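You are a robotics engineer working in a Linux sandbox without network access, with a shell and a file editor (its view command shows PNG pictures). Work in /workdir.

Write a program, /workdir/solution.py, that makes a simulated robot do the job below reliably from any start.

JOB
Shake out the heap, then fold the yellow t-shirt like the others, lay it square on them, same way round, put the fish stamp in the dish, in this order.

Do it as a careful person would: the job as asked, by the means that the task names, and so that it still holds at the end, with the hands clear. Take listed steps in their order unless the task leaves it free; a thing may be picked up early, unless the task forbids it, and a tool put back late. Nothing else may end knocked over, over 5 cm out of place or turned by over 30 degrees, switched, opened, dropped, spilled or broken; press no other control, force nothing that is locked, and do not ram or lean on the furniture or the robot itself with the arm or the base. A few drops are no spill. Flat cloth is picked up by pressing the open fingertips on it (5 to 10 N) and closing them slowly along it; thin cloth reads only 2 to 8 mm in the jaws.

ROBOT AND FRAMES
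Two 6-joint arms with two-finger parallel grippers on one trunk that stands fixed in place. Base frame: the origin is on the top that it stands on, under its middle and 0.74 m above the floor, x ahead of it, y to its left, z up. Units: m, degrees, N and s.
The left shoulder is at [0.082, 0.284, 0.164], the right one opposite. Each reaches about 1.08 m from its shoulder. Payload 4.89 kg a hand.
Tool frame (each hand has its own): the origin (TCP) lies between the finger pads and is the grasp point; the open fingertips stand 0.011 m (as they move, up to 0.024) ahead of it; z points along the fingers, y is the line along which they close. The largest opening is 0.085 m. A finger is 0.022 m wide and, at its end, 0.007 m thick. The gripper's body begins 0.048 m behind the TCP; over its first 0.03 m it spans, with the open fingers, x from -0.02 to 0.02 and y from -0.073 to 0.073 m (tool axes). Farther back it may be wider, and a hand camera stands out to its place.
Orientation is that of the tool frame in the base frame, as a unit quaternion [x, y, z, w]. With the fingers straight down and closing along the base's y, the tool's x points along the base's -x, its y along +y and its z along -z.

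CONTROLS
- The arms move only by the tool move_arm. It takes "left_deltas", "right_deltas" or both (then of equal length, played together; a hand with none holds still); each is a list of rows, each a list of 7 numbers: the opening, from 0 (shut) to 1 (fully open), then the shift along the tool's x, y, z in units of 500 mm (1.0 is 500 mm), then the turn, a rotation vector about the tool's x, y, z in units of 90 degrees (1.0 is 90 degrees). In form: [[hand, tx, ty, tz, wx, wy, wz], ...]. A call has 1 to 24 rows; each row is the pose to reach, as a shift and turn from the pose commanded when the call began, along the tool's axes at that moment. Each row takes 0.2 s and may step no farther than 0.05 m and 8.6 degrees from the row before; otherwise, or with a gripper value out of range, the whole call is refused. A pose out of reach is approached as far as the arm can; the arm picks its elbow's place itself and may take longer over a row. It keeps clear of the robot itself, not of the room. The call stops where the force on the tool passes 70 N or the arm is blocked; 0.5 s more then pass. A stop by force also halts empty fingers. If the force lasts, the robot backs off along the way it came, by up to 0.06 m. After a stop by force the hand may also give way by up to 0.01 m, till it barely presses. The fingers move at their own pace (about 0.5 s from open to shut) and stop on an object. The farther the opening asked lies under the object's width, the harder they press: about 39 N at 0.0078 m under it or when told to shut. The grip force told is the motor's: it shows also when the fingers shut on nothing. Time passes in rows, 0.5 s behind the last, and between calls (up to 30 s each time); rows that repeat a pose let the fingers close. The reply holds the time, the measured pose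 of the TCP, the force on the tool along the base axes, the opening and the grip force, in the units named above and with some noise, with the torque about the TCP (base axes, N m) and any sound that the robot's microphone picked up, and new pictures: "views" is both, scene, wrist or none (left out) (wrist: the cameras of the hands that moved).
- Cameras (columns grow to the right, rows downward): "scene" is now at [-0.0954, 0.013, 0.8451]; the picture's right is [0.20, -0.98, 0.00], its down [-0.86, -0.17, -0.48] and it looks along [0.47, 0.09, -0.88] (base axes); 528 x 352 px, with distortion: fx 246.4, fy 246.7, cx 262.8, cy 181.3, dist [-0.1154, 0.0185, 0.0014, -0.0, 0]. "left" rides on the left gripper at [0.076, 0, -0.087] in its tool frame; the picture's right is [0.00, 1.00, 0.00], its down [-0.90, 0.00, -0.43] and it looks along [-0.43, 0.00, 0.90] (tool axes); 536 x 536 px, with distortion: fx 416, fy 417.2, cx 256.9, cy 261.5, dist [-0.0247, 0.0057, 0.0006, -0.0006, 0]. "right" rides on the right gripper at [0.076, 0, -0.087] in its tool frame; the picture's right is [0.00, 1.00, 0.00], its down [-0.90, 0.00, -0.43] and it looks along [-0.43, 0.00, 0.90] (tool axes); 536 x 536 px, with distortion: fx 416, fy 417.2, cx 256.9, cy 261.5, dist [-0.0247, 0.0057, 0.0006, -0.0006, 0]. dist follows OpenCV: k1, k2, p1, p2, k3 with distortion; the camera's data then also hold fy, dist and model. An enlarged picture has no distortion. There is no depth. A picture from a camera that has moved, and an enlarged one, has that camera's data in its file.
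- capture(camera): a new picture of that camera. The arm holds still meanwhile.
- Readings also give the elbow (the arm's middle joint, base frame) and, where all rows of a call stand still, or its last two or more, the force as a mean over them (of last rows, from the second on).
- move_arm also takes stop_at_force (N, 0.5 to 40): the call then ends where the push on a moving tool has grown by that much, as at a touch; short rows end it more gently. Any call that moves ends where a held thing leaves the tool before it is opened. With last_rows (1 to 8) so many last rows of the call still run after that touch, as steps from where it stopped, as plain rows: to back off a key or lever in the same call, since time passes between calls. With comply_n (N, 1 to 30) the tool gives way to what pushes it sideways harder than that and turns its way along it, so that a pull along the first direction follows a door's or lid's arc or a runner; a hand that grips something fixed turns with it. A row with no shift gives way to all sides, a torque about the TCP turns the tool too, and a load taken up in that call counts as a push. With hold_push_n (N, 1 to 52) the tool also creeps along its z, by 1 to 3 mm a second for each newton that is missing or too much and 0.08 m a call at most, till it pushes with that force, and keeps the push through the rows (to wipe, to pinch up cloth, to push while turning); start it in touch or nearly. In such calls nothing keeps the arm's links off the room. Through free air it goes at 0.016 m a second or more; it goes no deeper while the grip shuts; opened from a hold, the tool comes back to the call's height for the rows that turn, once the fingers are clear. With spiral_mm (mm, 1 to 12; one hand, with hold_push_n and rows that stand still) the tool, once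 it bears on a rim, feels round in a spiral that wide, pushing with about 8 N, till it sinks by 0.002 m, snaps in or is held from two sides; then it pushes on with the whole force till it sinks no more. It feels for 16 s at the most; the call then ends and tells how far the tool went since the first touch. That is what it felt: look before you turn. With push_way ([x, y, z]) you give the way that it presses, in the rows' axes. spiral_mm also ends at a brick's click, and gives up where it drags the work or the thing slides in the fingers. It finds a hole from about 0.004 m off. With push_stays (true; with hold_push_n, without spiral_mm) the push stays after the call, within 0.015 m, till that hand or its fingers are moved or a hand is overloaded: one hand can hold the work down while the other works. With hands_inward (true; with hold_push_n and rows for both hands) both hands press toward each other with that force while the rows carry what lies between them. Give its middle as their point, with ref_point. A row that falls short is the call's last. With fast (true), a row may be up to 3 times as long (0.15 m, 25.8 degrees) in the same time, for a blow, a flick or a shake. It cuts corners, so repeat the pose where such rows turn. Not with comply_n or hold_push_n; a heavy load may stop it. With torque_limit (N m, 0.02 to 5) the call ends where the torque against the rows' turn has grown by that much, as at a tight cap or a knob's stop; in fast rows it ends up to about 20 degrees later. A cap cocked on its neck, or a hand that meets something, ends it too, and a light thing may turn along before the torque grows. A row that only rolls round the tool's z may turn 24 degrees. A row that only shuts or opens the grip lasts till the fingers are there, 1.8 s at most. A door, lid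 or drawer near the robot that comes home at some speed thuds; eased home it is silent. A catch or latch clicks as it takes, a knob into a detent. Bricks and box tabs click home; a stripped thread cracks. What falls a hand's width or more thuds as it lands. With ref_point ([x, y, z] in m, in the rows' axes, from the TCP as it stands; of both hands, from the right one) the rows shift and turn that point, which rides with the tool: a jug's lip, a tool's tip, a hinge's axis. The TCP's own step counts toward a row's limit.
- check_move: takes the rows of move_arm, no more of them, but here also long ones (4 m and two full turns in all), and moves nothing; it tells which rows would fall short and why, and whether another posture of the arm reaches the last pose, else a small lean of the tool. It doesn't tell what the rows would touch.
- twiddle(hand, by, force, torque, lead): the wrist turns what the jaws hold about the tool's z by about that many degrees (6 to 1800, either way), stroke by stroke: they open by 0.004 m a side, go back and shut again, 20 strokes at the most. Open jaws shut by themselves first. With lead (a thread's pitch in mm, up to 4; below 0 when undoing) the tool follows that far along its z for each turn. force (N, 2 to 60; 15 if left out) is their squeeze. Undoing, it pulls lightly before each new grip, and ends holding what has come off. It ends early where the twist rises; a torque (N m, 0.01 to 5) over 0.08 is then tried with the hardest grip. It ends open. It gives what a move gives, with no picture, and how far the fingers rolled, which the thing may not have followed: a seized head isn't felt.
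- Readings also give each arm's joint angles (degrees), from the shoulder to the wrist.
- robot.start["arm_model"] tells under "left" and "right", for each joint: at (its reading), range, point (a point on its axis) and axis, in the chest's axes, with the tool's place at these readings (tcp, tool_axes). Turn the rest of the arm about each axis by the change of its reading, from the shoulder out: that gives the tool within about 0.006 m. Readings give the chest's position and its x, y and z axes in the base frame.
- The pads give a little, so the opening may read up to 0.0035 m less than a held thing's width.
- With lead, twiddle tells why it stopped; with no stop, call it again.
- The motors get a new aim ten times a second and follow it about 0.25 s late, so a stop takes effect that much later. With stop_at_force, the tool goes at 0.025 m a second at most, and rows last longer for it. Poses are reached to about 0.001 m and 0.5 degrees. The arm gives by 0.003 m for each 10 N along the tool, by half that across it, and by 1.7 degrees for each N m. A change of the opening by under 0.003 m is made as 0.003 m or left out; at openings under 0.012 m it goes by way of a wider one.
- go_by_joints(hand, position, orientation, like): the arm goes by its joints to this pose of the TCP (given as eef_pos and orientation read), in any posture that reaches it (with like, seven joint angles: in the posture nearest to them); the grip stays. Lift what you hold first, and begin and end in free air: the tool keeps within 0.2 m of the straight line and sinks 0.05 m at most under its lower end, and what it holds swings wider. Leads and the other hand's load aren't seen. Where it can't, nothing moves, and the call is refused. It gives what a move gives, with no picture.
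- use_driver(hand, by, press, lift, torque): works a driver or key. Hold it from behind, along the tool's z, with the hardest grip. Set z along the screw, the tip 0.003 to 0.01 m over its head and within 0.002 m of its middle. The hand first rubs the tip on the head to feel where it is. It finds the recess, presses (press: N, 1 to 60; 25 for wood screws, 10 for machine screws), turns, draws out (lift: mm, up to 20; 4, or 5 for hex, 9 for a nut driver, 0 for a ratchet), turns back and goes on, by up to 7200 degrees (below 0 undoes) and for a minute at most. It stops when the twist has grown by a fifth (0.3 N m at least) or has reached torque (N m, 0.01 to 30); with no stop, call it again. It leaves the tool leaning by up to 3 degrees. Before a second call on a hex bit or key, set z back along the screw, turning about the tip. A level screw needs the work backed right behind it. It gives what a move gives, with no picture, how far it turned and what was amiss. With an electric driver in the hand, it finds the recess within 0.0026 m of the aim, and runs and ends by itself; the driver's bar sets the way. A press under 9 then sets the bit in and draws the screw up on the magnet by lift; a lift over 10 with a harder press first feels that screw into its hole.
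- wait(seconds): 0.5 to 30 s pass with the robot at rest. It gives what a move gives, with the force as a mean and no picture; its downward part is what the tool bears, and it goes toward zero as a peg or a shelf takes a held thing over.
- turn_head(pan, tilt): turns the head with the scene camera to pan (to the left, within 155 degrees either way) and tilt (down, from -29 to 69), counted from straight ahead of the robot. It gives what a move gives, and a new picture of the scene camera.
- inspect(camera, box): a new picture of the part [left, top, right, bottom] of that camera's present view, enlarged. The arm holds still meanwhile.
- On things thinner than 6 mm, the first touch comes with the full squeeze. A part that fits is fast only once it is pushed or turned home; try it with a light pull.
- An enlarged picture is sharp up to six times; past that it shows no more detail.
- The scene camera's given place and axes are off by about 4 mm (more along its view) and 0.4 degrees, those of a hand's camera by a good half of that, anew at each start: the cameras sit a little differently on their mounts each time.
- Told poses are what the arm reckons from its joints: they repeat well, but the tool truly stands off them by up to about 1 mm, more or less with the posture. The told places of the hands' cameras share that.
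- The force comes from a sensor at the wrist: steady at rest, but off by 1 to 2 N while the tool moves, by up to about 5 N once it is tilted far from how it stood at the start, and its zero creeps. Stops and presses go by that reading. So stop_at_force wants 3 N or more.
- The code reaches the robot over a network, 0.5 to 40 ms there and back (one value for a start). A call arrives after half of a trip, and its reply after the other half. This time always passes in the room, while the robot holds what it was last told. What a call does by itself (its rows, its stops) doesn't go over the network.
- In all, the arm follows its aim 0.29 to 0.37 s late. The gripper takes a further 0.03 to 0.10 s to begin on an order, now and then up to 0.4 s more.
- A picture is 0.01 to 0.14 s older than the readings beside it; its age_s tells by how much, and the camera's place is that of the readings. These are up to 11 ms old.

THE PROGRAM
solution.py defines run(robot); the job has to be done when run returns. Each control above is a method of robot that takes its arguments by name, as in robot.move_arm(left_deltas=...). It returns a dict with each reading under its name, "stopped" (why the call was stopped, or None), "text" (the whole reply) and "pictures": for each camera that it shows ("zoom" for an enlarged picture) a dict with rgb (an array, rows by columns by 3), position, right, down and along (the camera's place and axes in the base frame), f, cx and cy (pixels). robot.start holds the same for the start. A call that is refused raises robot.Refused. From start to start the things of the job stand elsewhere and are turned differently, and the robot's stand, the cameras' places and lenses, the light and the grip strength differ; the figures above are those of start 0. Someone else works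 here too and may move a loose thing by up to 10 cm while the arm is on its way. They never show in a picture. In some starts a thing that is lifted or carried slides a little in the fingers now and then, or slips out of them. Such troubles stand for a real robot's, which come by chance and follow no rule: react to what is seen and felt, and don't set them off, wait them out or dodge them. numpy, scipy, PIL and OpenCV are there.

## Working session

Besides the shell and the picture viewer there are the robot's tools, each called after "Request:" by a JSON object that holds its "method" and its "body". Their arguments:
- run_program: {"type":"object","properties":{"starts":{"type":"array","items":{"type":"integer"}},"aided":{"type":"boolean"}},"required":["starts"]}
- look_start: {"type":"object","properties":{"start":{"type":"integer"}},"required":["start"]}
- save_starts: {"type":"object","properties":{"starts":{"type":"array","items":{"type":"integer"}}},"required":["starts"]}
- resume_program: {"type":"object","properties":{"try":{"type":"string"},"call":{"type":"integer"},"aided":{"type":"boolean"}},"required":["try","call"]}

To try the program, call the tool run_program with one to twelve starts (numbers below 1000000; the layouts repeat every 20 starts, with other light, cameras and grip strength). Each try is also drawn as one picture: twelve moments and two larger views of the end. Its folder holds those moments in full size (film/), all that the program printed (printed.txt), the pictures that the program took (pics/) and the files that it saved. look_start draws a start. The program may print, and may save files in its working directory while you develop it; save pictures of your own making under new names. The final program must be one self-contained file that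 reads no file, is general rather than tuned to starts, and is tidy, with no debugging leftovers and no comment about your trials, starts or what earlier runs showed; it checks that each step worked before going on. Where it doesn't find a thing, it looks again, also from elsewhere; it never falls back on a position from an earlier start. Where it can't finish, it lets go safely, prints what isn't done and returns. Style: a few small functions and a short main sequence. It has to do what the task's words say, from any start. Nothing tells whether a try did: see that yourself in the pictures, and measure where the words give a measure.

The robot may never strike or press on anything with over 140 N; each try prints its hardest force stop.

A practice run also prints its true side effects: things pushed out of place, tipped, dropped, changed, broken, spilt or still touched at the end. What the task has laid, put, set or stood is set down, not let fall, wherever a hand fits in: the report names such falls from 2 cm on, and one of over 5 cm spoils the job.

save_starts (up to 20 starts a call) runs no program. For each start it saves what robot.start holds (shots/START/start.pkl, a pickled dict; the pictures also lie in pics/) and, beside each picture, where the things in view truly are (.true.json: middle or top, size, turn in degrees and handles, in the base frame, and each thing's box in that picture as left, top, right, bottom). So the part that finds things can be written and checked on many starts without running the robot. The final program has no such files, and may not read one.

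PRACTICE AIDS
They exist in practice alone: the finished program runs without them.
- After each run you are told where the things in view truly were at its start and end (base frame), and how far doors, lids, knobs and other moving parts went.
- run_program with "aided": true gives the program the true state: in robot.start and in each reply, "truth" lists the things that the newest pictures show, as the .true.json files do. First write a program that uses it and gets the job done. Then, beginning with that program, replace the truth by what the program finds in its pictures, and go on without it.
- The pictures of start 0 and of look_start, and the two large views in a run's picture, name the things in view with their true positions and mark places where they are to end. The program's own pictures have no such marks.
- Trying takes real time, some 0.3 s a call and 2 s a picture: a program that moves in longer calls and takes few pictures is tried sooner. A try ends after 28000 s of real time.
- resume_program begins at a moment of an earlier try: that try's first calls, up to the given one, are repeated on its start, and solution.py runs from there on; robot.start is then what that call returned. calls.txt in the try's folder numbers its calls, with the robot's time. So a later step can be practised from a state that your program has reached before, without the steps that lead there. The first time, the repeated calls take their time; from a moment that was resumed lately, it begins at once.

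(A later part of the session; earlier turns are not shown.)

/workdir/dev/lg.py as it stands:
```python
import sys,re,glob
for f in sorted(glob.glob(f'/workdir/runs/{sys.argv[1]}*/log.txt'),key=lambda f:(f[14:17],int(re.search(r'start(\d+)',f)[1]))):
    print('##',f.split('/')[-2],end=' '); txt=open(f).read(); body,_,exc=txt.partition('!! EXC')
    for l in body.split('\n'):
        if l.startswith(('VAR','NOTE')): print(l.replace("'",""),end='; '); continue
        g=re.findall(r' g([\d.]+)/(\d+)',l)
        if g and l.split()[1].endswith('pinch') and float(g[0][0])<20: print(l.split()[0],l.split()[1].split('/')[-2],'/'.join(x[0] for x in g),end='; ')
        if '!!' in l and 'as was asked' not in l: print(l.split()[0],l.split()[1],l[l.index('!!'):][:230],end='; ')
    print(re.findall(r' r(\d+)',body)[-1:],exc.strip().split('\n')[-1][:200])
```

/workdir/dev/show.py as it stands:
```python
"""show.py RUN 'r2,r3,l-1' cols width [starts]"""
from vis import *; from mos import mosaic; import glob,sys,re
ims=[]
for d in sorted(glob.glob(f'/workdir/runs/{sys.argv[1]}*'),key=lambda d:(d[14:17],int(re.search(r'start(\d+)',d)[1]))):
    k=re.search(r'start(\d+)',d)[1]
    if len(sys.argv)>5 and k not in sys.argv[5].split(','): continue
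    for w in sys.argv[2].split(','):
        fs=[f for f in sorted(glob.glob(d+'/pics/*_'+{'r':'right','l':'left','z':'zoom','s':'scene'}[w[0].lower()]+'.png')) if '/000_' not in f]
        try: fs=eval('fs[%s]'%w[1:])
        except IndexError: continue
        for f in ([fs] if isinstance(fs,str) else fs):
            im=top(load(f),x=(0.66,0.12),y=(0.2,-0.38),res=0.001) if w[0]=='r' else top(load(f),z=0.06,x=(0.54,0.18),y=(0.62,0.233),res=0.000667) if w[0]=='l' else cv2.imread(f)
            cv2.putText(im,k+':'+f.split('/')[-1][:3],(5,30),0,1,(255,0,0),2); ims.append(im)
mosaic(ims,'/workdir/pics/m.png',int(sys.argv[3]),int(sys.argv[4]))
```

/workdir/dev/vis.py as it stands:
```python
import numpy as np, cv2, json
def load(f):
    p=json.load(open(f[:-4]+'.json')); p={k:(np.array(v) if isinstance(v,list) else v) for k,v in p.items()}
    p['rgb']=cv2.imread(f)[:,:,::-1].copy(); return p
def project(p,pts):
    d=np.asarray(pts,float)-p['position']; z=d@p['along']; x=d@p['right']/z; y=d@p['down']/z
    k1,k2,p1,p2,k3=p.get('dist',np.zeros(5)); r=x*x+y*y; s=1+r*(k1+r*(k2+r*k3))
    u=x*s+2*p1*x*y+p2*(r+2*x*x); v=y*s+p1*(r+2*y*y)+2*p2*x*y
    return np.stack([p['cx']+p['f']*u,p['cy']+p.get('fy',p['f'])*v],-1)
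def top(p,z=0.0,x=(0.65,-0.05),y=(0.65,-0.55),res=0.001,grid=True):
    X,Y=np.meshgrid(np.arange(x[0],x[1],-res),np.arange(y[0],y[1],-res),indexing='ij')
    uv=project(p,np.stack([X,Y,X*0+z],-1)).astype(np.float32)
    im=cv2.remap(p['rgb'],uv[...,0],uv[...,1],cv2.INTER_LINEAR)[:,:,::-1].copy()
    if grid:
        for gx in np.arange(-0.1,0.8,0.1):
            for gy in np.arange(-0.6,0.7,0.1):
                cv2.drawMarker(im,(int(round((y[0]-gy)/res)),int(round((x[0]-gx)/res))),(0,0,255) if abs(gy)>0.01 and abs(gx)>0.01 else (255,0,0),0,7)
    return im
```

Request:
{"method": "run_program", "body": {"starts": [8,9,10,11,12,13,14,15,16,17,18,19], "aided": true}}

```text
start 8: the program ran to its end; ended at 109 s after 35 calls; force stops 0; side effects: none; picture: runs/017_start8/film.png
truly, at the start (base frame, m): yellow t-shirt middle [0.433, -0.096, 0.032], its own corners (two of the hem, then the upper outer ends) [[0.354, -0.1, 0.001], [0.426, -0.091, 0.001], [0.482, -0.194, 0.001], [0.378, -0.019, 0.001]], the middle of its top edge [0.517, -0.118, 0.005], 21% lying open; fish stamp middle [0.308, 0.229, 0.023], turned 89.0 degrees; dish top [0.448, 0.227, 0.013], turned 89.0 degrees; folded yellow t-shirt middle [0.406, 0.432, 0.04], turned 90.0 degrees; folded yellow t-shirt middle [0.396, 0.429, 0.019], turned 88.0 degrees; dish middle [0.448, 0.227, 0.017], turned 89.0 degrees; shirt board middle [0.4, 0.363, 0.005], turned 89.0 degrees
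truly, at the end (base frame, m): yellow t-shirt middle [0.389, -0.083, 0.007], its own corners (two of the hem, then the upper outer ends) [[0.327, 0.132, 0.016], [0.404, 0.135, 0.019], [0.453, -0.157, 0.013], [0.411, -0.168, 0.012]], the middle of its top edge [0.397, -0.28, 0.002], 58% lying open; fish stamp middle [0.308, 0.229, 0.023], turned 89.0 degrees; dish top [0.448, 0.227, 0.013], turned 89.0 degrees; folded yellow t-shirt middle [0.406, 0.432, 0.04], turned 90.0 degrees; folded yellow t-shirt middle [0.396, 0.429, 0.019], turned 88.0 degrees; shirt board middle [0.4, 0.363, 0.005], turned 89.0 degrees; dish middle [0.448, 0.227, 0.017], turned 89.0 degrees

start 9: the program ran to its end; ended at 201 s after 75 calls; force stops 0; side effects: none; picture: runs/017_start9/film.png
truly, at the start (base frame, m): yellow t-shirt middle [0.427, -0.114, 0.032], its own corners (two of the hem, then the upper outer ends) [[0.506, -0.11, 0.001], [0.434, -0.119, 0.001], [0.378, -0.016, 0.001], [0.482, -0.191, 0.001]], the middle of its top edge [0.343, -0.092, 0.005], 20% lying open; fish stamp middle [0.265, 0.252, 0.023], turned 82.0 degrees; dish top [0.404, 0.232, 0.013], turned 82.0 degrees; dish middle [0.404, 0.232, 0.017], turned 82.0 degrees; shirt board middle [0.373, 0.373, 0.005], turned 82.0 degrees; folded yellow t-shirt middle [0.388, 0.441, 0.04], turned 83.0 degrees; folded yellow t-shirt middle [0.378, 0.445, 0.019], turned 81.0 degrees
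truly, at the end (base frame, m): yellow t-shirt middle [0.259, 0.445, 0.052], its own corners (two of the hem, then the upper outer ends) [[0.242, 0.405, 0.03], [0.251, 0.468, 0.021], [0.24, 0.455, 0.045], [0.264, 0.447, 0.055]], the middle of its top edge [0.23, 0.452, 0.027], 17% lying open; fish stamp middle [0.404, 0.233, 0.027], turned 172.0 degrees; dish top [0.404, 0.232, 0.013], turned 82.0 degrees; dish middle [0.404, 0.232, 0.017], turned 82.0 degrees; shirt board middle [0.373, 0.373, 0.005], turned 82.0 degrees; folded yellow t-shirt middle [0.388, 0.441, 0.04], turned 83.0 degrees; folded yellow t-shirt middle [0.378, 0.445, 0.019], turned 81.0 degrees

start 10: the program ran to its end; ended at 200 s after 75 calls; force stops 0; side effects: none; picture: runs/017_start10/film.png
truly, at the start (base frame, m): yellow t-shirt middle [0.433, -0.096, 0.032], its own corners (two of the hem, then the upper outer ends) [[0.354, -0.1, 0.001], [0.426, -0.091, 0.001], [0.482, -0.194, 0.001], [0.378, -0.019, 0.001]], the middle of its top edge [0.517, -0.118, 0.005], 21% lying open; fish stamp middle [0.267, 0.206, 0.023], turned 91.0 degrees; dish top [0.407, 0.209, 0.013], turned 91.0 degrees; dish middle [0.407, 0.209, 0.017], turned 91.0 degrees; folded yellow t-shirt middle [0.358, 0.413, 0.04], turned 93.0 degrees; shirt board middle [0.354, 0.343, 0.005], turned 91.0 degrees; folded yellow t-shirt middle [0.347, 0.408, 0.019], turned 90.0 degrees
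truly, at the end (base frame, m): yellow t-shirt middle [0.298, 0.39, 0.061], its own corners (two of the hem, then the upper outer ends) [[0.236, 0.358, 0.057], [0.387, 0.326, 0.051], [0.281, 0.426, 0.051], [0.27, 0.394, 0.061]], the middle of its top edge [0.237, 0.387, 0.014], 26% lying open; fish stamp middle [0.407, 0.211, 0.027], turned 180.0 degrees; dish top [0.407, 0.209, 0.013], turned 91.0 degrees; dish middle [0.407, 0.209, 0.017], turned 91.0 degrees; shirt board middle [0.354, 0.343, 0.005], turned 91.0 degrees; folded yellow t-shirt middle [0.358, 0.413, 0.04], turned 93.0 degrees; folded yellow t-shirt middle [0.347, 0.408, 0.019], turned 90.0 degrees

start 11: the program ran to its end; ended at 84 s after 29 calls; force stops 0; side effects: none; picture: runs/017_start11/film.png
truly, at the start (base frame, m): yellow t-shirt middle [0.433, -0.096, 0.032], its own corners (two of the hem, then the upper outer ends) [[0.354, -0.1, 0.001], [0.426, -0.091, 0.001], [0.482, -0.194, 0.001], [0.378, -0.019, 0.001]], the middle of its top edge [0.517, -0.118, 0.005], 21% lying open; fish stamp middle [0.265, 0.202, 0.023], turned 93.0 degrees; dish top [0.405, 0.209, 0.013], turned 93.0 degrees; dish middle [0.405, 0.209, 0.017], turned 93.0 degrees; folded yellow t-shirt middle [0.35, 0.411, 0.04], turned 94.0 degrees; shirt board middle [0.348, 0.342, 0.005], turned 93.0 degrees; folded yellow t-shirt middle [0.338, 0.405, 0.019], turned 92.0 degrees
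truly, at the end (base frame, m): yellow t-shirt middle [0.336, -0.117, 0.005], its own corners (two of the hem, then the upper outer ends) [[0.203, 0.112, 0.011], [0.384, 0.101, 0.014], [0.363, -0.202, 0.021], [0.141, -0.214, 0.012]], the middle of its top edge [0.366, -0.314, 0.002], 77% lying open; fish stamp middle [0.265, 0.202, 0.023], turned 93.0 degrees; dish top [0.405, 0.209, 0.013], turned 93.0 degrees; folded yellow t-shirt middle [0.35, 0.411, 0.04], turned 94.0 degrees; folded yellow t-shirt middle [0.338, 0.405, 0.019], turned 92.0 degrees; shirt board middle [0.348, 0.342, 0.005], turned 93.0 degrees; dish middle [0.405, 0.209, 0.017], turned 93.0 degrees

start 12: the program ran to its end; ended at 88 s after 29 calls; force stops 0; side effects: none; picture: runs/017_start12/film.png
truly, at the start (base frame, m): yellow t-shirt middle [0.433, -0.096, 0.032], its own corners (two of the hem, then the upper outer ends) [[0.354, -0.1, 0.001], [0.426, -0.091, 0.001], [0.482, -0.194, 0.001], [0.378, -0.019, 0.001]], the middle of its top edge [0.517, -0.118, 0.005], 21% lying open; fish stamp middle [0.305, 0.204, 0.023], turned 100.0 degrees; dish top [0.443, 0.227, 0.013], turned 100.0 degrees; dish middle [0.443, 0.227, 0.017], turned 100.0 degrees; folded yellow t-shirt middle [0.364, 0.421, 0.04], turned 101.0 degrees; shirt board middle [0.371, 0.352, 0.005], turned 100.0 degrees; folded yellow t-shirt middle [0.354, 0.409, 0.019], turned 98.0 degrees
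truly, at the end (base frame, m): yellow t-shirt middle [0.334, -0.115, 0.006], its own corners (two of the hem, then the upper outer ends) [[0.199, 0.111, 0.008], [0.388, 0.097, 0.023], [0.409, -0.191, 0.016], [0.185, -0.191, 0.005]], the middle of its top edge [0.362, -0.313, 0.002], 73% lying open; fish stamp middle [0.305, 0.204, 0.023], turned 100.0 degrees; dish top [0.443, 0.227, 0.013], turned 100.0 degrees; folded yellow t-shirt middle [0.364, 0.421, 0.04], turned 101.0 degrees; folded yellow t-shirt middle [0.354, 0.409, 0.019], turned 98.0 degrees; shirt board middle [0.371, 0.352, 0.005], turned 100.0 degrees; dish middle [0.443, 0.227, 0.017], turned 100.0 degrees

start 13: the program ran to its end; ended at 197 s after 74 calls; force stops 0; side effects: none; picture: runs/017_start13/film.png
truly, at the start (base frame, m): yellow t-shirt middle [0.433, -0.096, 0.032], its own corners (two of the hem, then the upper outer ends) [[0.354, -0.1, 0.001], [0.426, -0.091, 0.001], [0.482, -0.194, 0.001], [0.378, -0.019, 0.001]], the middle of its top edge [0.517, -0.118, 0.005], 21% lying open; fish stamp middle [0.265, 0.221, 0.023], turned 87.0 degrees; dish top [0.404, 0.213, 0.013], turned 87.0 degrees; folded yellow t-shirt middle [0.372, 0.42, 0.04], turned 88.0 degrees; dish middle [0.404, 0.213, 0.017], turned 87.0 degrees; folded yellow t-shirt middle [0.362, 0.419, 0.019], turned 85.0 degrees; shirt board middle [0.363, 0.35, 0.005], turned 87.0 degrees
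truly, at the end (base frame, m): yellow t-shirt middle [0.319, 0.423, 0.06], its own corners (two of the hem, then the upper outer ends) [[0.27, 0.387, 0.058], [0.276, 0.444, 0.061], [0.319, 0.434, 0.064], [0.262, 0.425, 0.055]], the middle of its top edge [0.237, 0.415, 0.01], 27% lying open; fish stamp middle [0.406, 0.211, 0.027], turned 176.0 degrees; dish top [0.404, 0.213, 0.013], turned 87.0 degrees; dish middle [0.404, 0.213, 0.017], turned 87.0 degrees; shirt board middle [0.363, 0.35, 0.005], turned 87.0 degrees; folded yellow t-shirt middle [0.372, 0.42, 0.04], turned 88.0 degrees; folded yellow t-shirt middle [0.362, 0.419, 0.019], turned 85.0 degrees

start 14: the program ran to its end; ended at 32 s after 10 calls; force stops 0; side effects: st tee is still touched; picture: runs/017_start14/film.png
truly, at the start (base frame, m): yellow t-shirt middle [0.433, -0.096, 0.032], its own corners (two of the hem, then the upper outer ends) [[0.354, -0.1, 0.001], [0.426, -0.091, 0.001], [0.482, -0.194, 0.001], [0.378, -0.019, 0.001]], the middle of its top edge [0.517, -0.118, 0.005], 21% lying open; fish stamp middle [0.221, 0.22, 0.023], turned 83.0 degrees; dish top [0.36, 0.204, 0.013], turned 83.0 degrees; folded yellow t-shirt middle [0.339, 0.412, 0.04], turned 85.0 degrees; dish middle [0.36, 0.204, 0.017], turned 83.0 degrees; shirt board middle [0.326, 0.343, 0.005], turned 83.0 degrees; folded yellow t-shirt middle [0.329, 0.414, 0.019], turned 82.0 degrees
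truly, at the end (base frame, m): yellow t-shirt middle [0.545, 0.093, 0.116], its own corners (two of the hem, then the upper outer ends) [[0.511, 0.161, 0.045], [0.499, 0.059, 0.003], [0.566, -0.015, 0.008], [0.551, 0.116, 0.368]], the middle of its top edge [0.613, 0.117, 0.124], 16% lying open; fish stamp middle [0.221, 0.22, 0.023], turned 83.0 degrees; dish top [0.36, 0.204, 0.013], turned 83.0 degrees; dish middle [0.36, 0.204, 0.017], turned 83.0 degrees

start 15: the program ran to its end; ended at 204 s after 73 calls; force stops 0; side effects: none; picture: runs/017_start15/film.png
truly, at the start (base frame, m): yellow t-shirt middle [0.433, -0.096, 0.032], its own corners (two of the hem, then the upper outer ends) [[0.354, -0.1, 0.001], [0.426, -0.091, 0.001], [0.482, -0.194, 0.001], [0.378, -0.019, 0.001]], the middle of its top edge [0.517, -0.118, 0.005], 21% lying open; fish stamp middle [0.284, 0.228, 0.023], turned 96.0 degrees; dish top [0.423, 0.242, 0.013], turned 96.0 degrees; dish middle [0.423, 0.242, 0.017], turned 96.0 degrees; folded yellow t-shirt middle [0.357, 0.441, 0.04], turned 97.0 degrees; shirt board middle [0.36, 0.371, 0.005], turned 96.0 degrees; folded yellow t-shirt middle [0.346, 0.431, 0.019], turned 95.0 degrees
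truly, at the end (base frame, m): yellow t-shirt middle [0.276, 0.433, 0.065], its own corners (two of the hem, then the upper outer ends) [[0.245, 0.393, 0.062], [0.257, 0.437, 0.059], [0.274, 0.448, 0.063], [0.272, 0.409, 0.056]], the middle of its top edge [0.21, 0.424, 0.011], 20% lying open; fish stamp middle [0.422, 0.244, 0.027], turned -175.0 degrees; dish top [0.423, 0.242, 0.013], turned 96.0 degrees; dish middle [0.423, 0.242, 0.017], turned 96.0 degrees; shirt board middle [0.36, 0.371, 0.005], turned 96.0 degrees; folded yellow t-shirt middle [0.357, 0.441, 0.04], turned 97.0 degrees; folded yellow t-shirt middle [0.346, 0.431, 0.019], turned 95.0 degrees

start 16: the program ran to its end; ended at 106 s after 36 calls; force stops 0; side effects: none; picture: runs/017_start16/film.png
truly, at the start (base frame, m): yellow t-shirt middle [0.427, -0.114, 0.032], its own corners (two of the hem, then the upper outer ends) [[0.506, -0.11, 0.001], [0.434, -0.119, 0.001], [0.378, -0.016, 0.001], [0.482, -0.191, 0.001]], the middle of its top edge [0.343, -0.092, 0.005], 20% lying open; fish stamp middle [0.26, 0.244, 0.023], turned 86.0 degrees; dish top [0.4, 0.234, 0.013], turned 86.0 degrees; dish middle [0.4, 0.234, 0.017], turned 86.0 degrees; shirt board middle [0.36, 0.372, 0.005], turned 86.0 degrees; folded yellow t-shirt middle [0.37, 0.442, 0.04], turned 87.0 degrees
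truly, at the end (base frame, m): yellow t-shirt middle [0.375, -0.089, 0.007], its own corners (two of the hem, then the upper outer ends) [[0.312, 0.127, 0.019], [0.387, 0.13, 0.015], [0.448, -0.178, 0.012], [0.397, -0.176, 0.008]], the middle of its top edge [0.387, -0.285, 0.004], 60% lying open; fish stamp middle [0.26, 0.244, 0.023], turned 86.0 degrees; dish top [0.4, 0.234, 0.013], turned 86.0 degrees; folded yellow t-shirt middle [0.37, 0.442, 0.04], turned 87.0 degrees; folded yellow t-shirt middle [0.36, 0.441, 0.019], turned 85.0 degrees; shirt board middle [0.36, 0.372, 0.005], turned 86.0 degrees; dish middle [0.4, 0.234, 0.017], turned 86.0 degrees

start 17: the program ran to its end; ended at 107 s after 36 calls; force stops 0; side effects: none; picture: runs/017_start17/film.png
truly, at the start (base frame, m): yellow t-shirt middle [0.427, -0.114, 0.032], its own corners (two of the hem, then the upper outer ends) [[0.506, -0.11, 0.001], [0.434, -0.119, 0.001], [0.378, -0.016, 0.001], [0.482, -0.191, 0.001]], the middle of its top edge [0.343, -0.092, 0.005], 20% lying open; fish stamp middle [0.237, 0.259, 0.023], turned 79.0 degrees; dish top [0.375, 0.232, 0.013], turned 79.0 degrees; dish middle [0.375, 0.232, 0.017], turned 79.0 degrees; folded yellow t-shirt middle [0.37, 0.442, 0.04], turned 80.0 degrees; shirt board middle [0.351, 0.374, 0.005], turned 79.0 degrees
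truly, at the end (base frame, m): yellow t-shirt middle [0.375, -0.092, 0.008], its own corners (two of the hem, then the upper outer ends) [[0.321, 0.127, 0.015], [0.405, 0.128, 0.021], [0.482, -0.212, 0.025], [0.382, -0.18, 0.012]], the middle of its top edge [0.375, -0.285, 0.002], 61% lying open; fish stamp middle [0.237, 0.259, 0.023], turned 79.0 degrees; dish top [0.375, 0.232, 0.013], turned 79.0 degrees; folded yellow t-shirt middle [0.37, 0.442, 0.04], turned 80.0 degrees; folded yellow t-shirt middle [0.36, 0.444, 0.019], turned 78.0 degrees; shirt board middle [0.351, 0.374, 0.005], turned 79.0 degrees; dish middle [0.375, 0.232, 0.017], turned 79.0 degrees

start 18: the program ran to its end; ended at 202 s after 76 calls; force stops 0; side effects: none; picture: runs/017_start18/film.png
truly, at the start (base frame, m): yellow t-shirt middle [0.427, -0.114, 0.032], its own corners (two of the hem, then the upper outer ends) [[0.506, -0.11, 0.001], [0.434, -0.119, 0.001], [0.378, -0.016, 0.001], [0.482, -0.191, 0.001]], the middle of its top edge [0.343, -0.092, 0.005], 20% lying open; fish stamp middle [0.211, 0.255, 0.023], turned 76.0 degrees; dish top [0.347, 0.221, 0.013], turned 76.0 degrees; dish middle [0.347, 0.221, 0.017], turned 76.0 degrees; folded yellow t-shirt middle [0.353, 0.43, 0.04], turned 77.0 degrees; shirt board middle [0.331, 0.364, 0.005], turned 76.0 degrees; folded yellow t-shirt middle [0.344, 0.431, 0.019], turned 74.0 degrees
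truly, at the end (base frame, m): yellow t-shirt middle [0.286, 0.44, 0.059], its own corners (two of the hem, then the upper outer ends) [[0.212, 0.451, 0.039], [0.236, 0.496, 0.048], [0.269, 0.504, 0.062], [0.257, 0.445, 0.07]], the middle of its top edge [0.229, 0.478, 0.011], 25% lying open; fish stamp middle [0.352, 0.219, 0.027], turned 165.0 degrees; dish top [0.347, 0.221, 0.013], turned 76.0 degrees; dish middle [0.347, 0.221, 0.017], turned 76.0 degrees; shirt board middle [0.331, 0.364, 0.005], turned 76.0 degrees; folded yellow t-shirt middle [0.353, 0.43, 0.04], turned 77.0 degrees; folded yellow t-shirt middle [0.344, 0.431, 0.019], turned 74.0 degrees

start 19: the program ran to its end; ended at 107 s after 35 calls; force stops 0; side effects: none; picture: runs/017_start19/film.png
truly, at the start (base frame, m): yellow t-shirt middle [0.433, -0.096, 0.032], its own corners (two of the hem, then the upper outer ends) [[0.354, -0.1, 0.001], [0.426, -0.091, 0.001], [0.482, -0.194, 0.001], [0.378, -0.019, 0.001]], the middle of its top edge [0.517, -0.118, 0.005], 21% lying open; fish stamp middle [0.276, 0.198, 0.023], turned 98.0 degrees; dish top [0.414, 0.218, 0.013], turned 98.0 degrees; dish middle [0.414, 0.218, 0.017], turned 98.0 degrees; folded yellow t-shirt middle [0.341, 0.414, 0.04], turned 99.0 degrees; folded yellow t-shirt middle [0.33, 0.402, 0.019], turned 97.0 degrees; shirt board middle [0.346, 0.344, 0.005], turned 98.0 degrees
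truly, at the end (base frame, m): yellow t-shirt middle [0.369, -0.119, 0.007], its own corners (two of the hem, then the upper outer ends) [[0.312, 0.1, 0.015], [0.382, 0.093, 0.018], [0.453, -0.198, 0.018], [0.38, -0.225, 0.008]], the middle of its top edge [0.382, -0.313, 0.002], 57% lying open; fish stamp middle [0.276, 0.198, 0.023], turned 98.0 degrees; dish top [0.414, 0.218, 0.013], turned 98.0 degrees; folded yellow t-shirt middle [0.341, 0.414, 0.04], turned 99.0 degrees; folded yellow t-shirt middle [0.33, 0.402, 0.019], turned 97.0 degrees; shirt board middle [0.346, 0.344, 0.005], turned 98.0 degrees; dish middle [0.414, 0.218, 0.017], turned 98.0 degrees
```

```bash
cd /workdir; python3 dev/lg.py 017 | sed 's/NOTE //g; s/, BOTH.*)\]}//'; for d in runs/017_*; do echo -n "$d: "; grep 'capture' $d/log.txt | grep -v stamp | tail -n +5 | awk '{printf "%s ", $NF}'; echo; done;  python3 dev/show.py 017 'r5,r6,l2,l4' 8 250
```

```text
## 017_start8 VAR 8 {SIDE_WIPE: 0.08, HEM_WIPE: 0, SH_TO: 0.09; 6 spread 6.4/4.3; 15 lay_flat 2.9/5.2; [0.441 0.33  0.32  0.322]; 25 fold_over 3.5/3.5; [0.448 0.237 0.258 0.25 ]; 30 fold_over 11.6/11.9; 31 fold_over 2.3/3.5; [0.438 0.21  0.199 0.191 0.22 ]; ['1462'] <run_path>.Failed: the shirt does not lie straight
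## 017_start9 VAR 9 {SIDE_WIPE: 0, HEM_WIPE: 0.05, SH_TO: 0.1; 6 spread 2.9/6.0; 15 lay_flat 1.9/1.7; [0.436 0.322 0.316 0.312]; 26 fold_over 2.9/3.6; [0.444 0.241 0.262 0.256]; 31 fold_over 10.3/10.1; 32 fold_over 4.1/4.1; [0.435 0.193 0.193 0.185 0.2  ]; 38 fold_over 3.6/4.3; [0.244 0.19  0.194 0.194 0.201]; 45 stack 7.7/10.1; bite 0.06; ['1807'] 
## 017_start10 VAR 10 {SIDE_WIPE: 0.05, HEM_WIPE: 0, SH_TO: 0.1; 6 spread 7.2/3.2; 15 lay_flat 7.6/2.2; [0.44  0.324 0.318 0.32 ]; 25 fold_over 3.2/3.6; [0.444 0.239 0.257 0.247]; 30 fold_over 10.8/10.1; 31 fold_over 4.3/6.5; [0.436 0.2   0.19  0.176 0.206]; 37 fold_over 4.0/4.3; [0.24  0.194 0.2   0.201 0.212]; 45 stack 7.2/13.0; bite 0.051; ['1726'] 
## 017_start11 VAR 11 {SIDE_WIPE: 0.08, HEM_WIPE: 0.05, SH_TO: 0.11; 6 spread 4.1/3.7; 15 lay_flat 2.2/2.2; [0.44  0.334 0.318 0.32 ]; 25 fold_over 4.1/4.1; [0.449 0.224 0.252 0.246]; ['1226'] <run_path>.Failed: the shirt does not lie straight
## 017_start12 VAR 12 {SIDE_WIPE: 0, HEM_WIPE: 0, SH_TO: 0.09; 6 spread 5.8/2.5; 15 lay_flat 2.5/6.1; [0.437 0.316 0.32  0.318]; 25 fold_over 3.6/3.6; [0.443 0.219 0.254 0.248]; ['1146'] <run_path>.Failed: the shirt does not lie straight
## 017_start13 VAR 13 {SIDE_WIPE: 0.05, HEM_WIPE: 0.05, SH_TO: 0.1; 6 spread 7.2/3.2; 15 lay_flat 2.5/1.5; [0.438 0.326 0.316 0.316]; 25 fold_over 2.9/4.4; [0.446 0.227 0.256 0.252]; 30 fold_over 10.8/11.6; 31 fold_over 2.9/2.5; [0.432 0.197 0.191 0.184 0.2  ]; 37 fold_over 4.4/1.5; [0.254 0.193 0.194 0.191 0.198]; 44 stack 8.4/8.7; bite 0.07; ['1737'] 
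## 017_start14 VAR 14 {SIDE_WIPE: 0.08, HEM_WIPE: 0, SH_TO: 0.1; 6 spread 7.3/5.9; ['604'] <run_path>.Failed: a hand does not hold the shirt
## 017_start15 VAR 15 {SIDE_WIPE: 0, HEM_WIPE: 0.05, SH_TO: 0.11; 6 spread 4.0/4.4; 15 lay_flat 2.4/6.0; [0.442 0.33  0.324 0.326]; 25 fold_over 3.2/4.0; [0.453 0.233 0.252 0.246]; 30 fold_over 2.8/3.6; [0.44  0.2   0.186 0.178 0.203]; 36 fold_over 3.6/4.8; [0.252 0.198 0.196 0.19  0.2  ]; 43 stack 8.4/9.6; bite 0.07; ['1851'] 
## 017_start16 VAR 16 {SIDE_WIPE: 0.05, HEM_WIPE: 0, SH_TO: 0.09; 6 spread 3.5/4.0; 15 lay_flat 1.9/6.1; [0.437 0.326 0.32  0.312]; 26 fold_over 2.9/4.8; [0.449 0.233 0.262 0.252]; 31 fold_over 12.0/12.0; 32 fold_over 3.5/1.9; [0.436 0.219 0.203 0.195 0.223]; ['1278'] <run_path>.Failed: the shirt does not lie straight
## 017_start17 VAR 17 {SIDE_WIPE: 0.08, HEM_WIPE: 0.05, SH_TO: 0.1; 6 spread 5.2/6.4; 15 lay_flat 2.4/1.6; [0.437 0.322 0.32  0.314]; 26 fold_over 3.2/3.2; [0.441 0.237 0.262 0.254]; 31 fold_over 11.6/11.2; 32 fold_over 2.8/2.0; [0.434 0.224 0.208 0.19  0.238]; ['1301'] <run_path>.Failed: the shirt does not lie straight
## 017_start18 VAR 18 {SIDE_WIPE: 0, HEM_WIPE: 0, SH_TO: 0.1; 6 spread 2.9/6.7; 15 lay_flat 1.7/1.7; [0.441 0.318 0.318 0.32 ]; 26 fold_over 2.9/2.9; [0.449 0.227 0.256 0.25 ]; 31 fold_over 11.3/11.3; 32 fold_over 4.1/2.3; [0.439 0.197 0.19  0.177 0.204]; 38 fold_over 4.1/4.3; [0.237 0.195 0.195 0.195 0.203]; 45 stack 7.5/7.5; bite 0.047; ['1742'] 
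## 017_start19 VAR 19 {SIDE_WIPE: 0.05, HEM_WIPE: 0.05, SH_TO: 0.11; 6 spread 5.3/3.3; 15 lay_flat 2.4/1.5; [0.444 0.33  0.322 0.322]; 25 fold_over 2.9/3.5; [0.452 0.233 0.256 0.252]; 30 fold_over 10.3/9.7; 31 fold_over 2.9/2.0; [0.439 0.209 0.195 0.185 0.218]; ['1373'] <run_path>.Failed: the shirt does not lie straight
runs/017_start10: 0.035 0.034 0.037 0.049 0.049 0.112 0.092 0.102 
runs/017_start11: 0.03 0.032 
runs/017_start12: 0.035 0.04 
runs/017_start13: 0.029 0.029 0.042 0.039 0.039 0.11 0.104 0.088 
runs/017_start14: 
runs/017_start15: 0.033 0.036 0.035 0.037 0.037 0.105 0.091 0.12 
runs/017_start16: 0.024 0.039 0.037 
runs/017_start17: 0.022 0.031 0.032 
runs/017_start18: 0.021 0.035 0.033 0.037 0.037 0.106 0.106 0.1 
runs/017_start19: 0.034 0.036 0.037 
runs/017_start8: 0.031 0.028 0.037 
runs/017_start9: 0.027 0.037 0.037 0.042 0.042 0.111 0.101 0.106 
```

View /workdir/pics/m.png

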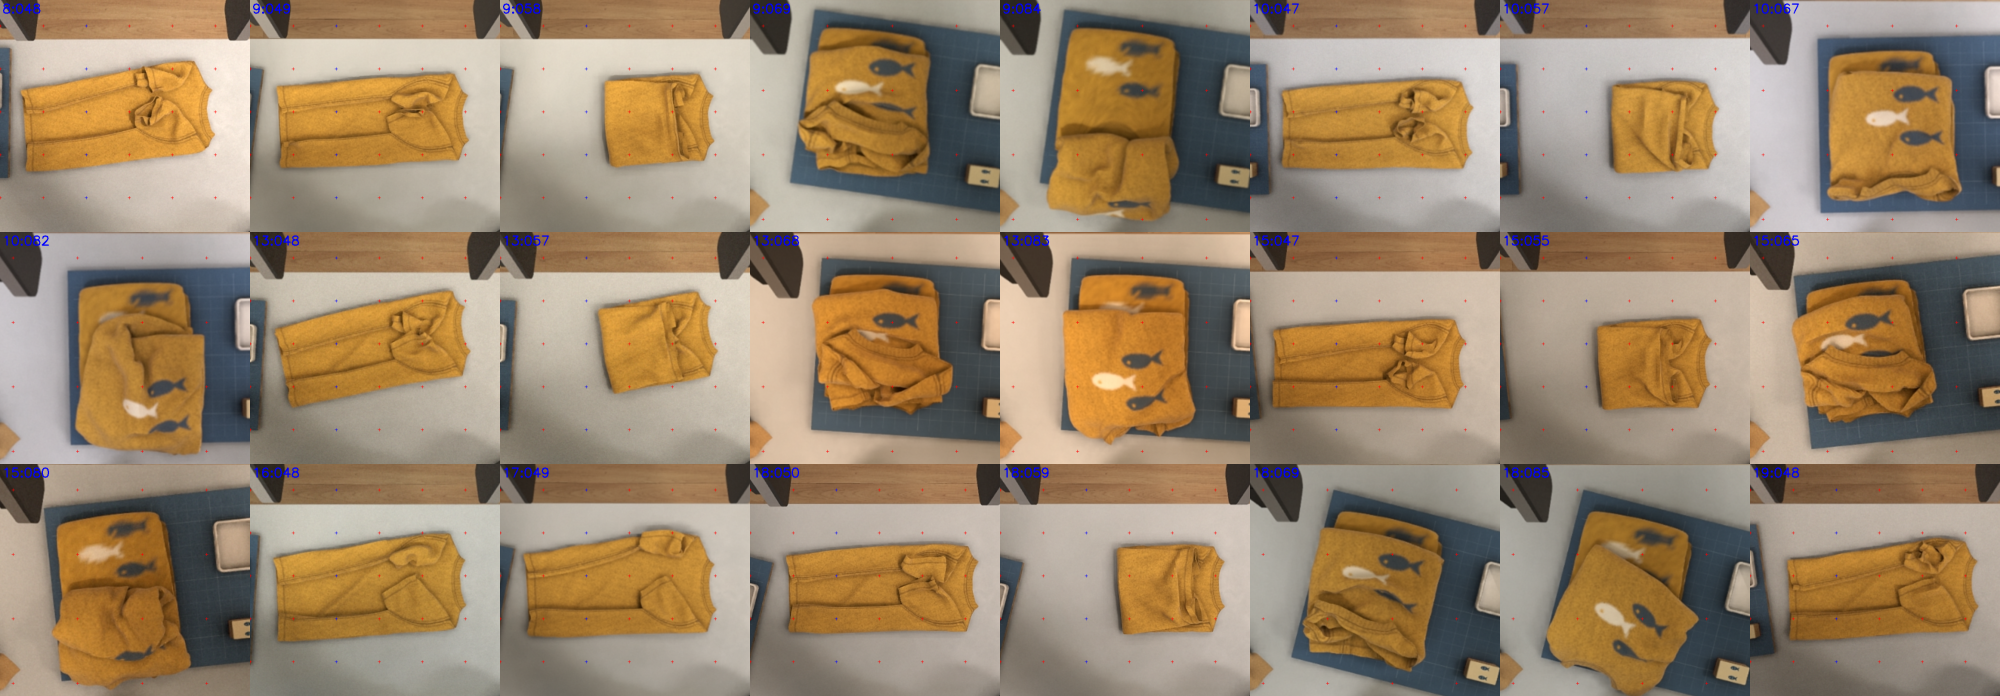

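```bash
cd /workdir; for r in 005 006 007 009 010 011; do echo "== $r"; grep -A1 '^def ' runs/${r}_start0/solution.py | grep '"""' | grep -i 'pile\|half\|shoulder' ; grep '^def ' runs/${r}_start0/solution.py | sed 's/def //; s/(.*//' | tr '\n' ' '; echo; done; python3 dev/lg.py '01[01]' | sed 's/[0-9]* \(spread\|lay_flat\|fold_over\) [0-9./]*; //g' | cut -c1-220; python3 dev/show.py '01[01]' 'r-1,l-1' 8 250
```

```text
== 005
down rep variant print tip pinch run 
== 006
down rep variant print tip pinch pair project scene_zoom release run 
== 007
    """shoulder, upper end, elbow, wrist1, wrist2, W, tcp"""
down rep variant print tip pinch pair project scene_zoom release skeleton xy floor hold pinch2 letgo run 
== 009
    """Lift the strip by its middle, so that it hangs folded in half, and lay it on the pile, collar first."""
unit heading axes span attitude pair pair_at check_hold pinch let_go pixels warmth patches survey find_cloth hull find_hem print_faces_robot shake spread lay_flat shirt_frame tuck find_pile stack find_room fold_shirt finish run log run vary 
== 010
    """A point on one long edge, level with the hem, and axes that lead from there along the edge to the shoulder."""
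    """Bring the shoulders down onto the hem."""
    """Lift the folded shirt by all layers of its shoulders and lay it on the pile, the folded end first."""
unit heading axes span attitude pair pair_at check_hold pinch let_go pixels warmth patches survey find_cloth hull find_hem print_faces_robot shake spread lay_flat side_line fold_over fold_side strip_frame fold_in_half find_pile stack find_room fold_shirt run log run vary 
== 011
    """Bring the hem up to just under the shoulders."""
    """Lift the folded shirt by all layers of its shoulders and turn it over onto the pile, the folded end first."""
unit heading axes span attitude pair pair_at check_hold pinch let_go pixels warmth patches survey find_cloth hull find_hem print_faces_robot shake spread lay_flat shirt_frame fold_over fold_side fold_in_half find_pile stack find_room fold_shirt run log run vary 
## 010_start0 VAR 0 {CARRY_IN: 0.012, CARRY_OPEN: 0.55, CARRY_TRAIL: 6, WIPE: 0, SIDE_IN: 0.003, SIDE_OPEN: 0.35}; ['601'] <run_path>.Failed: a hand does not hold the shirt
## 010_start1 VAR 1 {CARRY_IN: 0.005, CARRY_OPEN: 0.45, CARRY_TRAIL: 8, WIPE: 0, SIDE_IN: 0.006, SIDE_OPEN: 0.28}; 41 stack 3.2/3.2; ['730'] 
## 010_start2 VAR 2 {CARRY_IN: 0.018, CARRY_OPEN: 0.7, CARRY_TRAIL: 5, WIPE: 0, SIDE_IN: 0.0, SIDE_OPEN: 0.45}; ['490'] <run_path>.Failed: a hand does not hold the shirt
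## 010_start3 VAR 3 {CARRY_IN: 0.022, CARRY_OPEN: 0.45, CARRY_TRAIL: 0, WIPE: 0, SIDE_IN: 0.003, SIDE_OPEN: 0.35}; 42 stack 4.1/4.8; ['717'] 
## 010_start4 VAR 4 {CARRY_IN: 0.012, CARRY_OPEN: 0.55, CARRY_TRAIL: 6, WIPE: 0.025, SIDE_IN: 0.006, SIDE_OPEN: 0.28}; ['558'] <run_path>.Failed: a hand does not hold the shirt
## 010_start5 VAR 5 {CARRY_IN: 0.005, CARRY_OPEN: 0.45, CARRY_TRAIL: 8, WIPE: 0.025, SIDE_IN: 0.0, SIDE_OPEN: 0.45}; ['533'] <run_path>.Failed: a hand does not hold the shirt
## 010_start6 VAR 6 {CARRY_IN: 0.018, CARRY_OPEN: 0.7, CARRY_TRAIL: 5, WIPE: 0.025, SIDE_IN: 0.003, SIDE_OPEN: 0.35}; ['419'] <run_path>.Failed: a hand does not hold the shirt
## 010_start7 VAR 7 {CARRY_IN: 0.022, CARRY_OPEN: 0.45, CARRY_TRAIL: 0, WIPE: 0.025, SIDE_IN: 0.006, SIDE_OPEN: 0.28}; 42 stack 3.5/2.9; ['719'] 
## 011_start0 VAR 0 {CARRY_IN: 0.035, CARRY_OPEN: 0.55, WIPE: 0, SH_TO: 0.045}; 44 stack 7.2/4.0; ['2150'] 
## 011_start1 VAR 1 {CARRY_IN: 0.028, CARRY_OPEN: 0.6, WIPE: 0, SH_TO: 0.035}; ['368'] <run_path>.Failed: a hand does not hold the shirt
## 011_start2 VAR 2 {CARRY_IN: 0.04, CARRY_OPEN: 0.75, WIPE: 0, SH_TO: 0.055}; 45 stack 7.7/4.8; ['2159'] 
## 011_start3 VAR 3 {CARRY_IN: 0.045, CARRY_OPEN: 0.45, WIPE: 0, SH_TO: 0.045}; 40 fold_in_half/fold_over/let_go !! None ['left hand out of reach, approached as far as the arm can: row 4 (row 4: joint 3 at its end (1 is 
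## 011_start4 VAR 4 {CARRY_IN: 0.035, CARRY_OPEN: 0.55, WIPE: 0.025, SH_TO: 0.035}; 44 stack 4.8/3.5; ['2102'] 
## 011_start5 VAR 5 {CARRY_IN: 0.028, CARRY_OPEN: 0.6, WIPE: 0.025, SH_TO: 0.055}; 44 stack 6.9/1.5; ['2204'] 
## 011_start6 VAR 6 {CARRY_IN: 0.04, CARRY_OPEN: 0.75, WIPE: 0.025, SH_TO: 0.045}; 45 stack 8.0/8.0; ['2151'] 
## 011_start7 VAR 7 {CARRY_IN: 0.045, CARRY_OPEN: 0.45, WIPE: 0.025, SH_TO: 0.035}; 45 stack 7.7/3.2; ['2071'] 
```

View /workdir/pics/m.png

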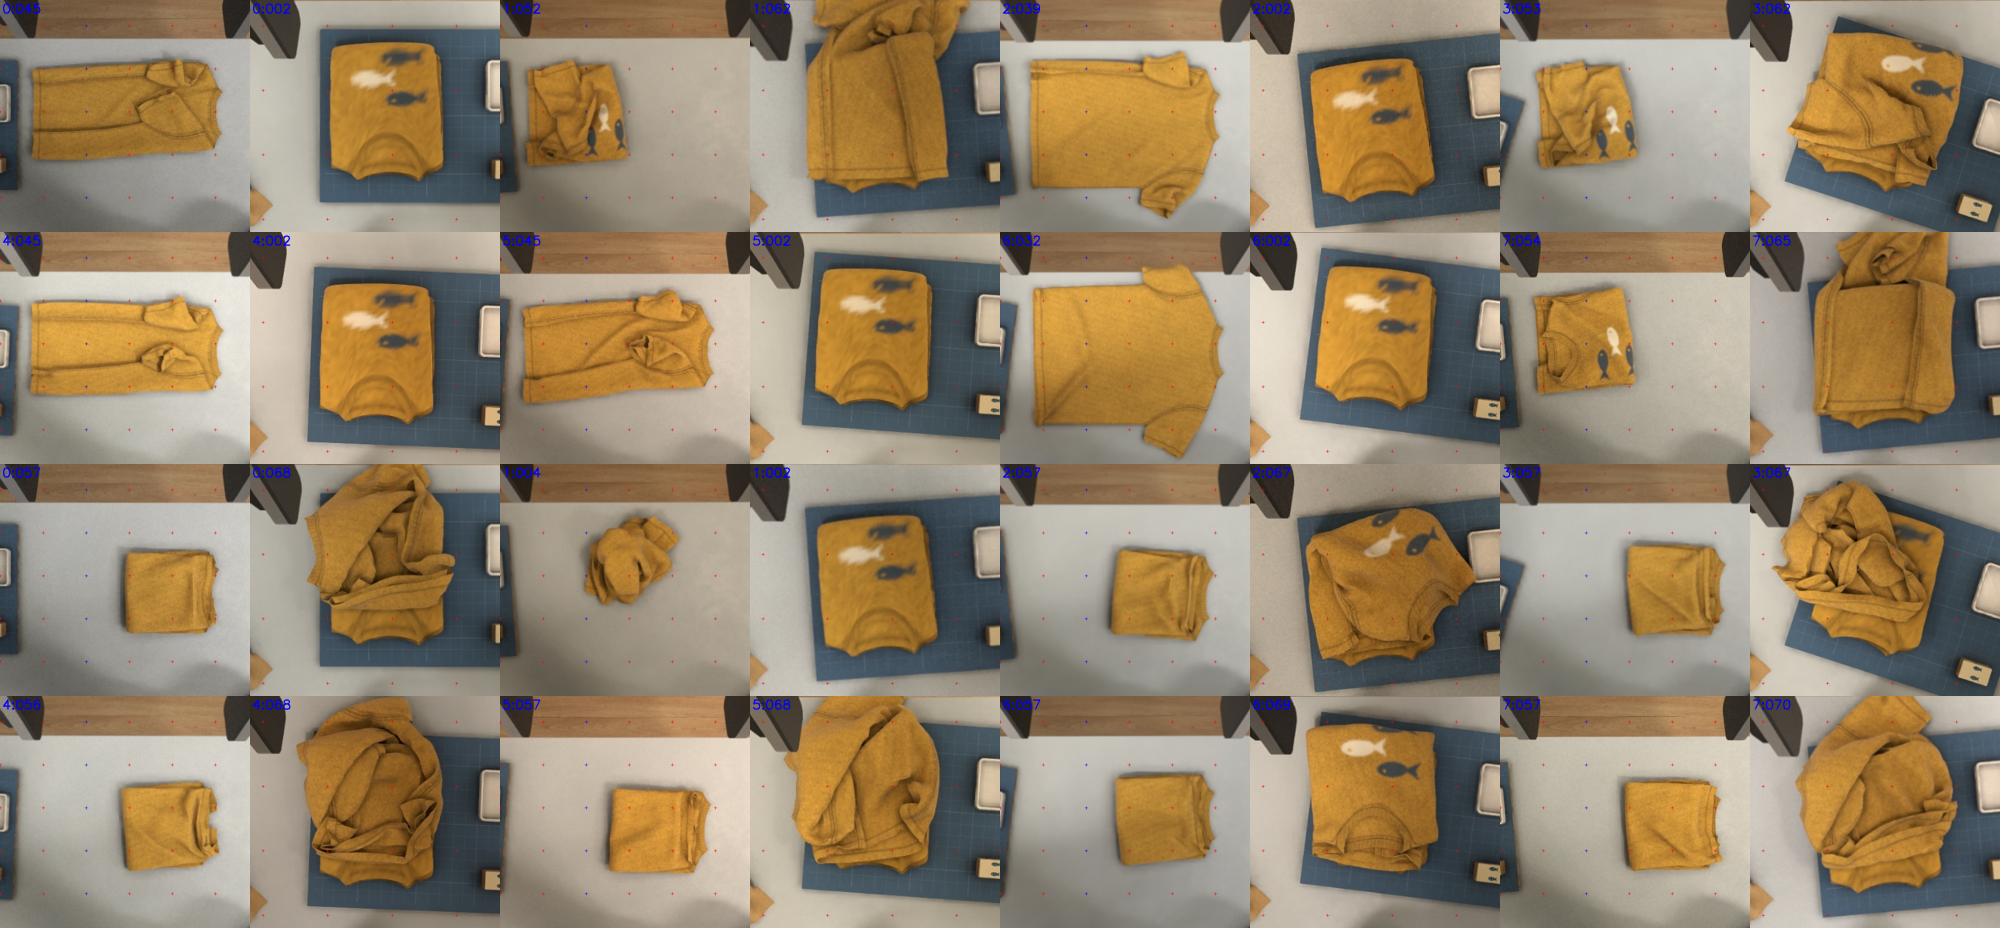

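```bash
cd /workdir; python3 dev/lg.py '009' | sed 's/[0-9]* \(spread\|lay_flat\|tuck\) [0-9./]*; //g' | cut -c1-200; python3 dev/show.py '009' 'r-1,l-1' 8 220; grep -n 'pile' runs/007_start0/solution.py | head -5
```

```text
## 009_start0 VAR 0 {HALF_HEM: 0.08, HEM_IN: 0.004, WIPE: 0.035}; 25 find_cloth/survey !! None ['left hand out of reach, approached as far as the arm can: row 1 (row 1: joint 6 at its end (1 is at the
## 009_start1 VAR 1 {HALF_HEM: 0.062, HEM_IN: -0.003, WIPE: 0}; 24 find_cloth/survey !! None ['left hand out of reach, approached as far as the arm can: row 2 (row 2: joint 6 at its end (1 is at the s
## 009_start2 VAR 2 {HALF_HEM: 0.045, HEM_IN: 0.004, WIPE: 0.035}; 40 stack 2.9/2.9; ['857'] 
## 009_start3 VAR 3 {HALF_HEM: 0.08, HEM_IN: -0.003, WIPE: 0.035}; 21 lay_flat !! None ['left hand out of reach, approached as far as the arm can: row 16 (row 16: the arm would meet the other arm; sho
## 009_start4 VAR 4 {HALF_HEM: 0.062, HEM_IN: -0.003, WIPE: 0.035}; 25 find_cloth/survey !! None ['left hand out of reach, approached as far as the arm can: row 1 (row 1: joint 6 at its end (1 is at t
## 009_start5 VAR 5 {HALF_HEM: 0.045, HEM_IN: -0.008, WIPE: 0}; 24 find_cloth/survey !! None ['left hand out of reach, approached as far as the arm can: row 2 (row 2: joint 6 at its end (1 is at the s
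## 009_start6 VAR 6 {HALF_HEM: 0.08, HEM_IN: 0.004, WIPE: 0.035}; 21 lay_flat !! None ['left hand out of reach, approached as far as the arm can: row 17 (row 17: the arm would meet the other arm; shor
## 009_start7 VAR 7 {HALF_HEM: 0.062, HEM_IN: -0.003, WIPE: 0.035}; 40 stack 4.0/2.4; ['818'] 
## 009_start8 VAR 8 {HALF_HEM: 0.045, HEM_IN: 0.008, WIPE: 0.035}; 25 find_cloth/survey !! None ['left hand out of reach, approached as far as the arm can: row 1 (row 1: joint 6 at its end (1 is at th
## 009_start9 VAR 9 {HALF_HEM: 0.08, HEM_IN: -0.003, WIPE: 0.035}; 40 stack 7.7/1.9; ['883'] 
## 009_start10 VAR 10 {HALF_HEM: 0.062, HEM_IN: 0.001, WIPE: 0}; 24 find_cloth/survey !! None ['left hand out of reach, approached as far as the arm can: row 2 (row 2: joint 6 at its end (1 is at the 
## 009_start11 VAR 11 {HALF_HEM: 0.045, HEM_IN: 0.001, WIPE: 0.035}; 25 find_cloth/survey !! None ['left hand out of reach, approached as far as the arm can: row 2 (row 2: joint 6 at its end (1 is at 
146:    pile=xy(board["centre"])+Rot.from_euler("z",yaw,degrees=True).apply([0.005,0.07,0]); yaw+=1
188:    e=Rot.from_euler("z",yaw,degrees=True).apply([1,0,0]); far=pile+0.11*e
```

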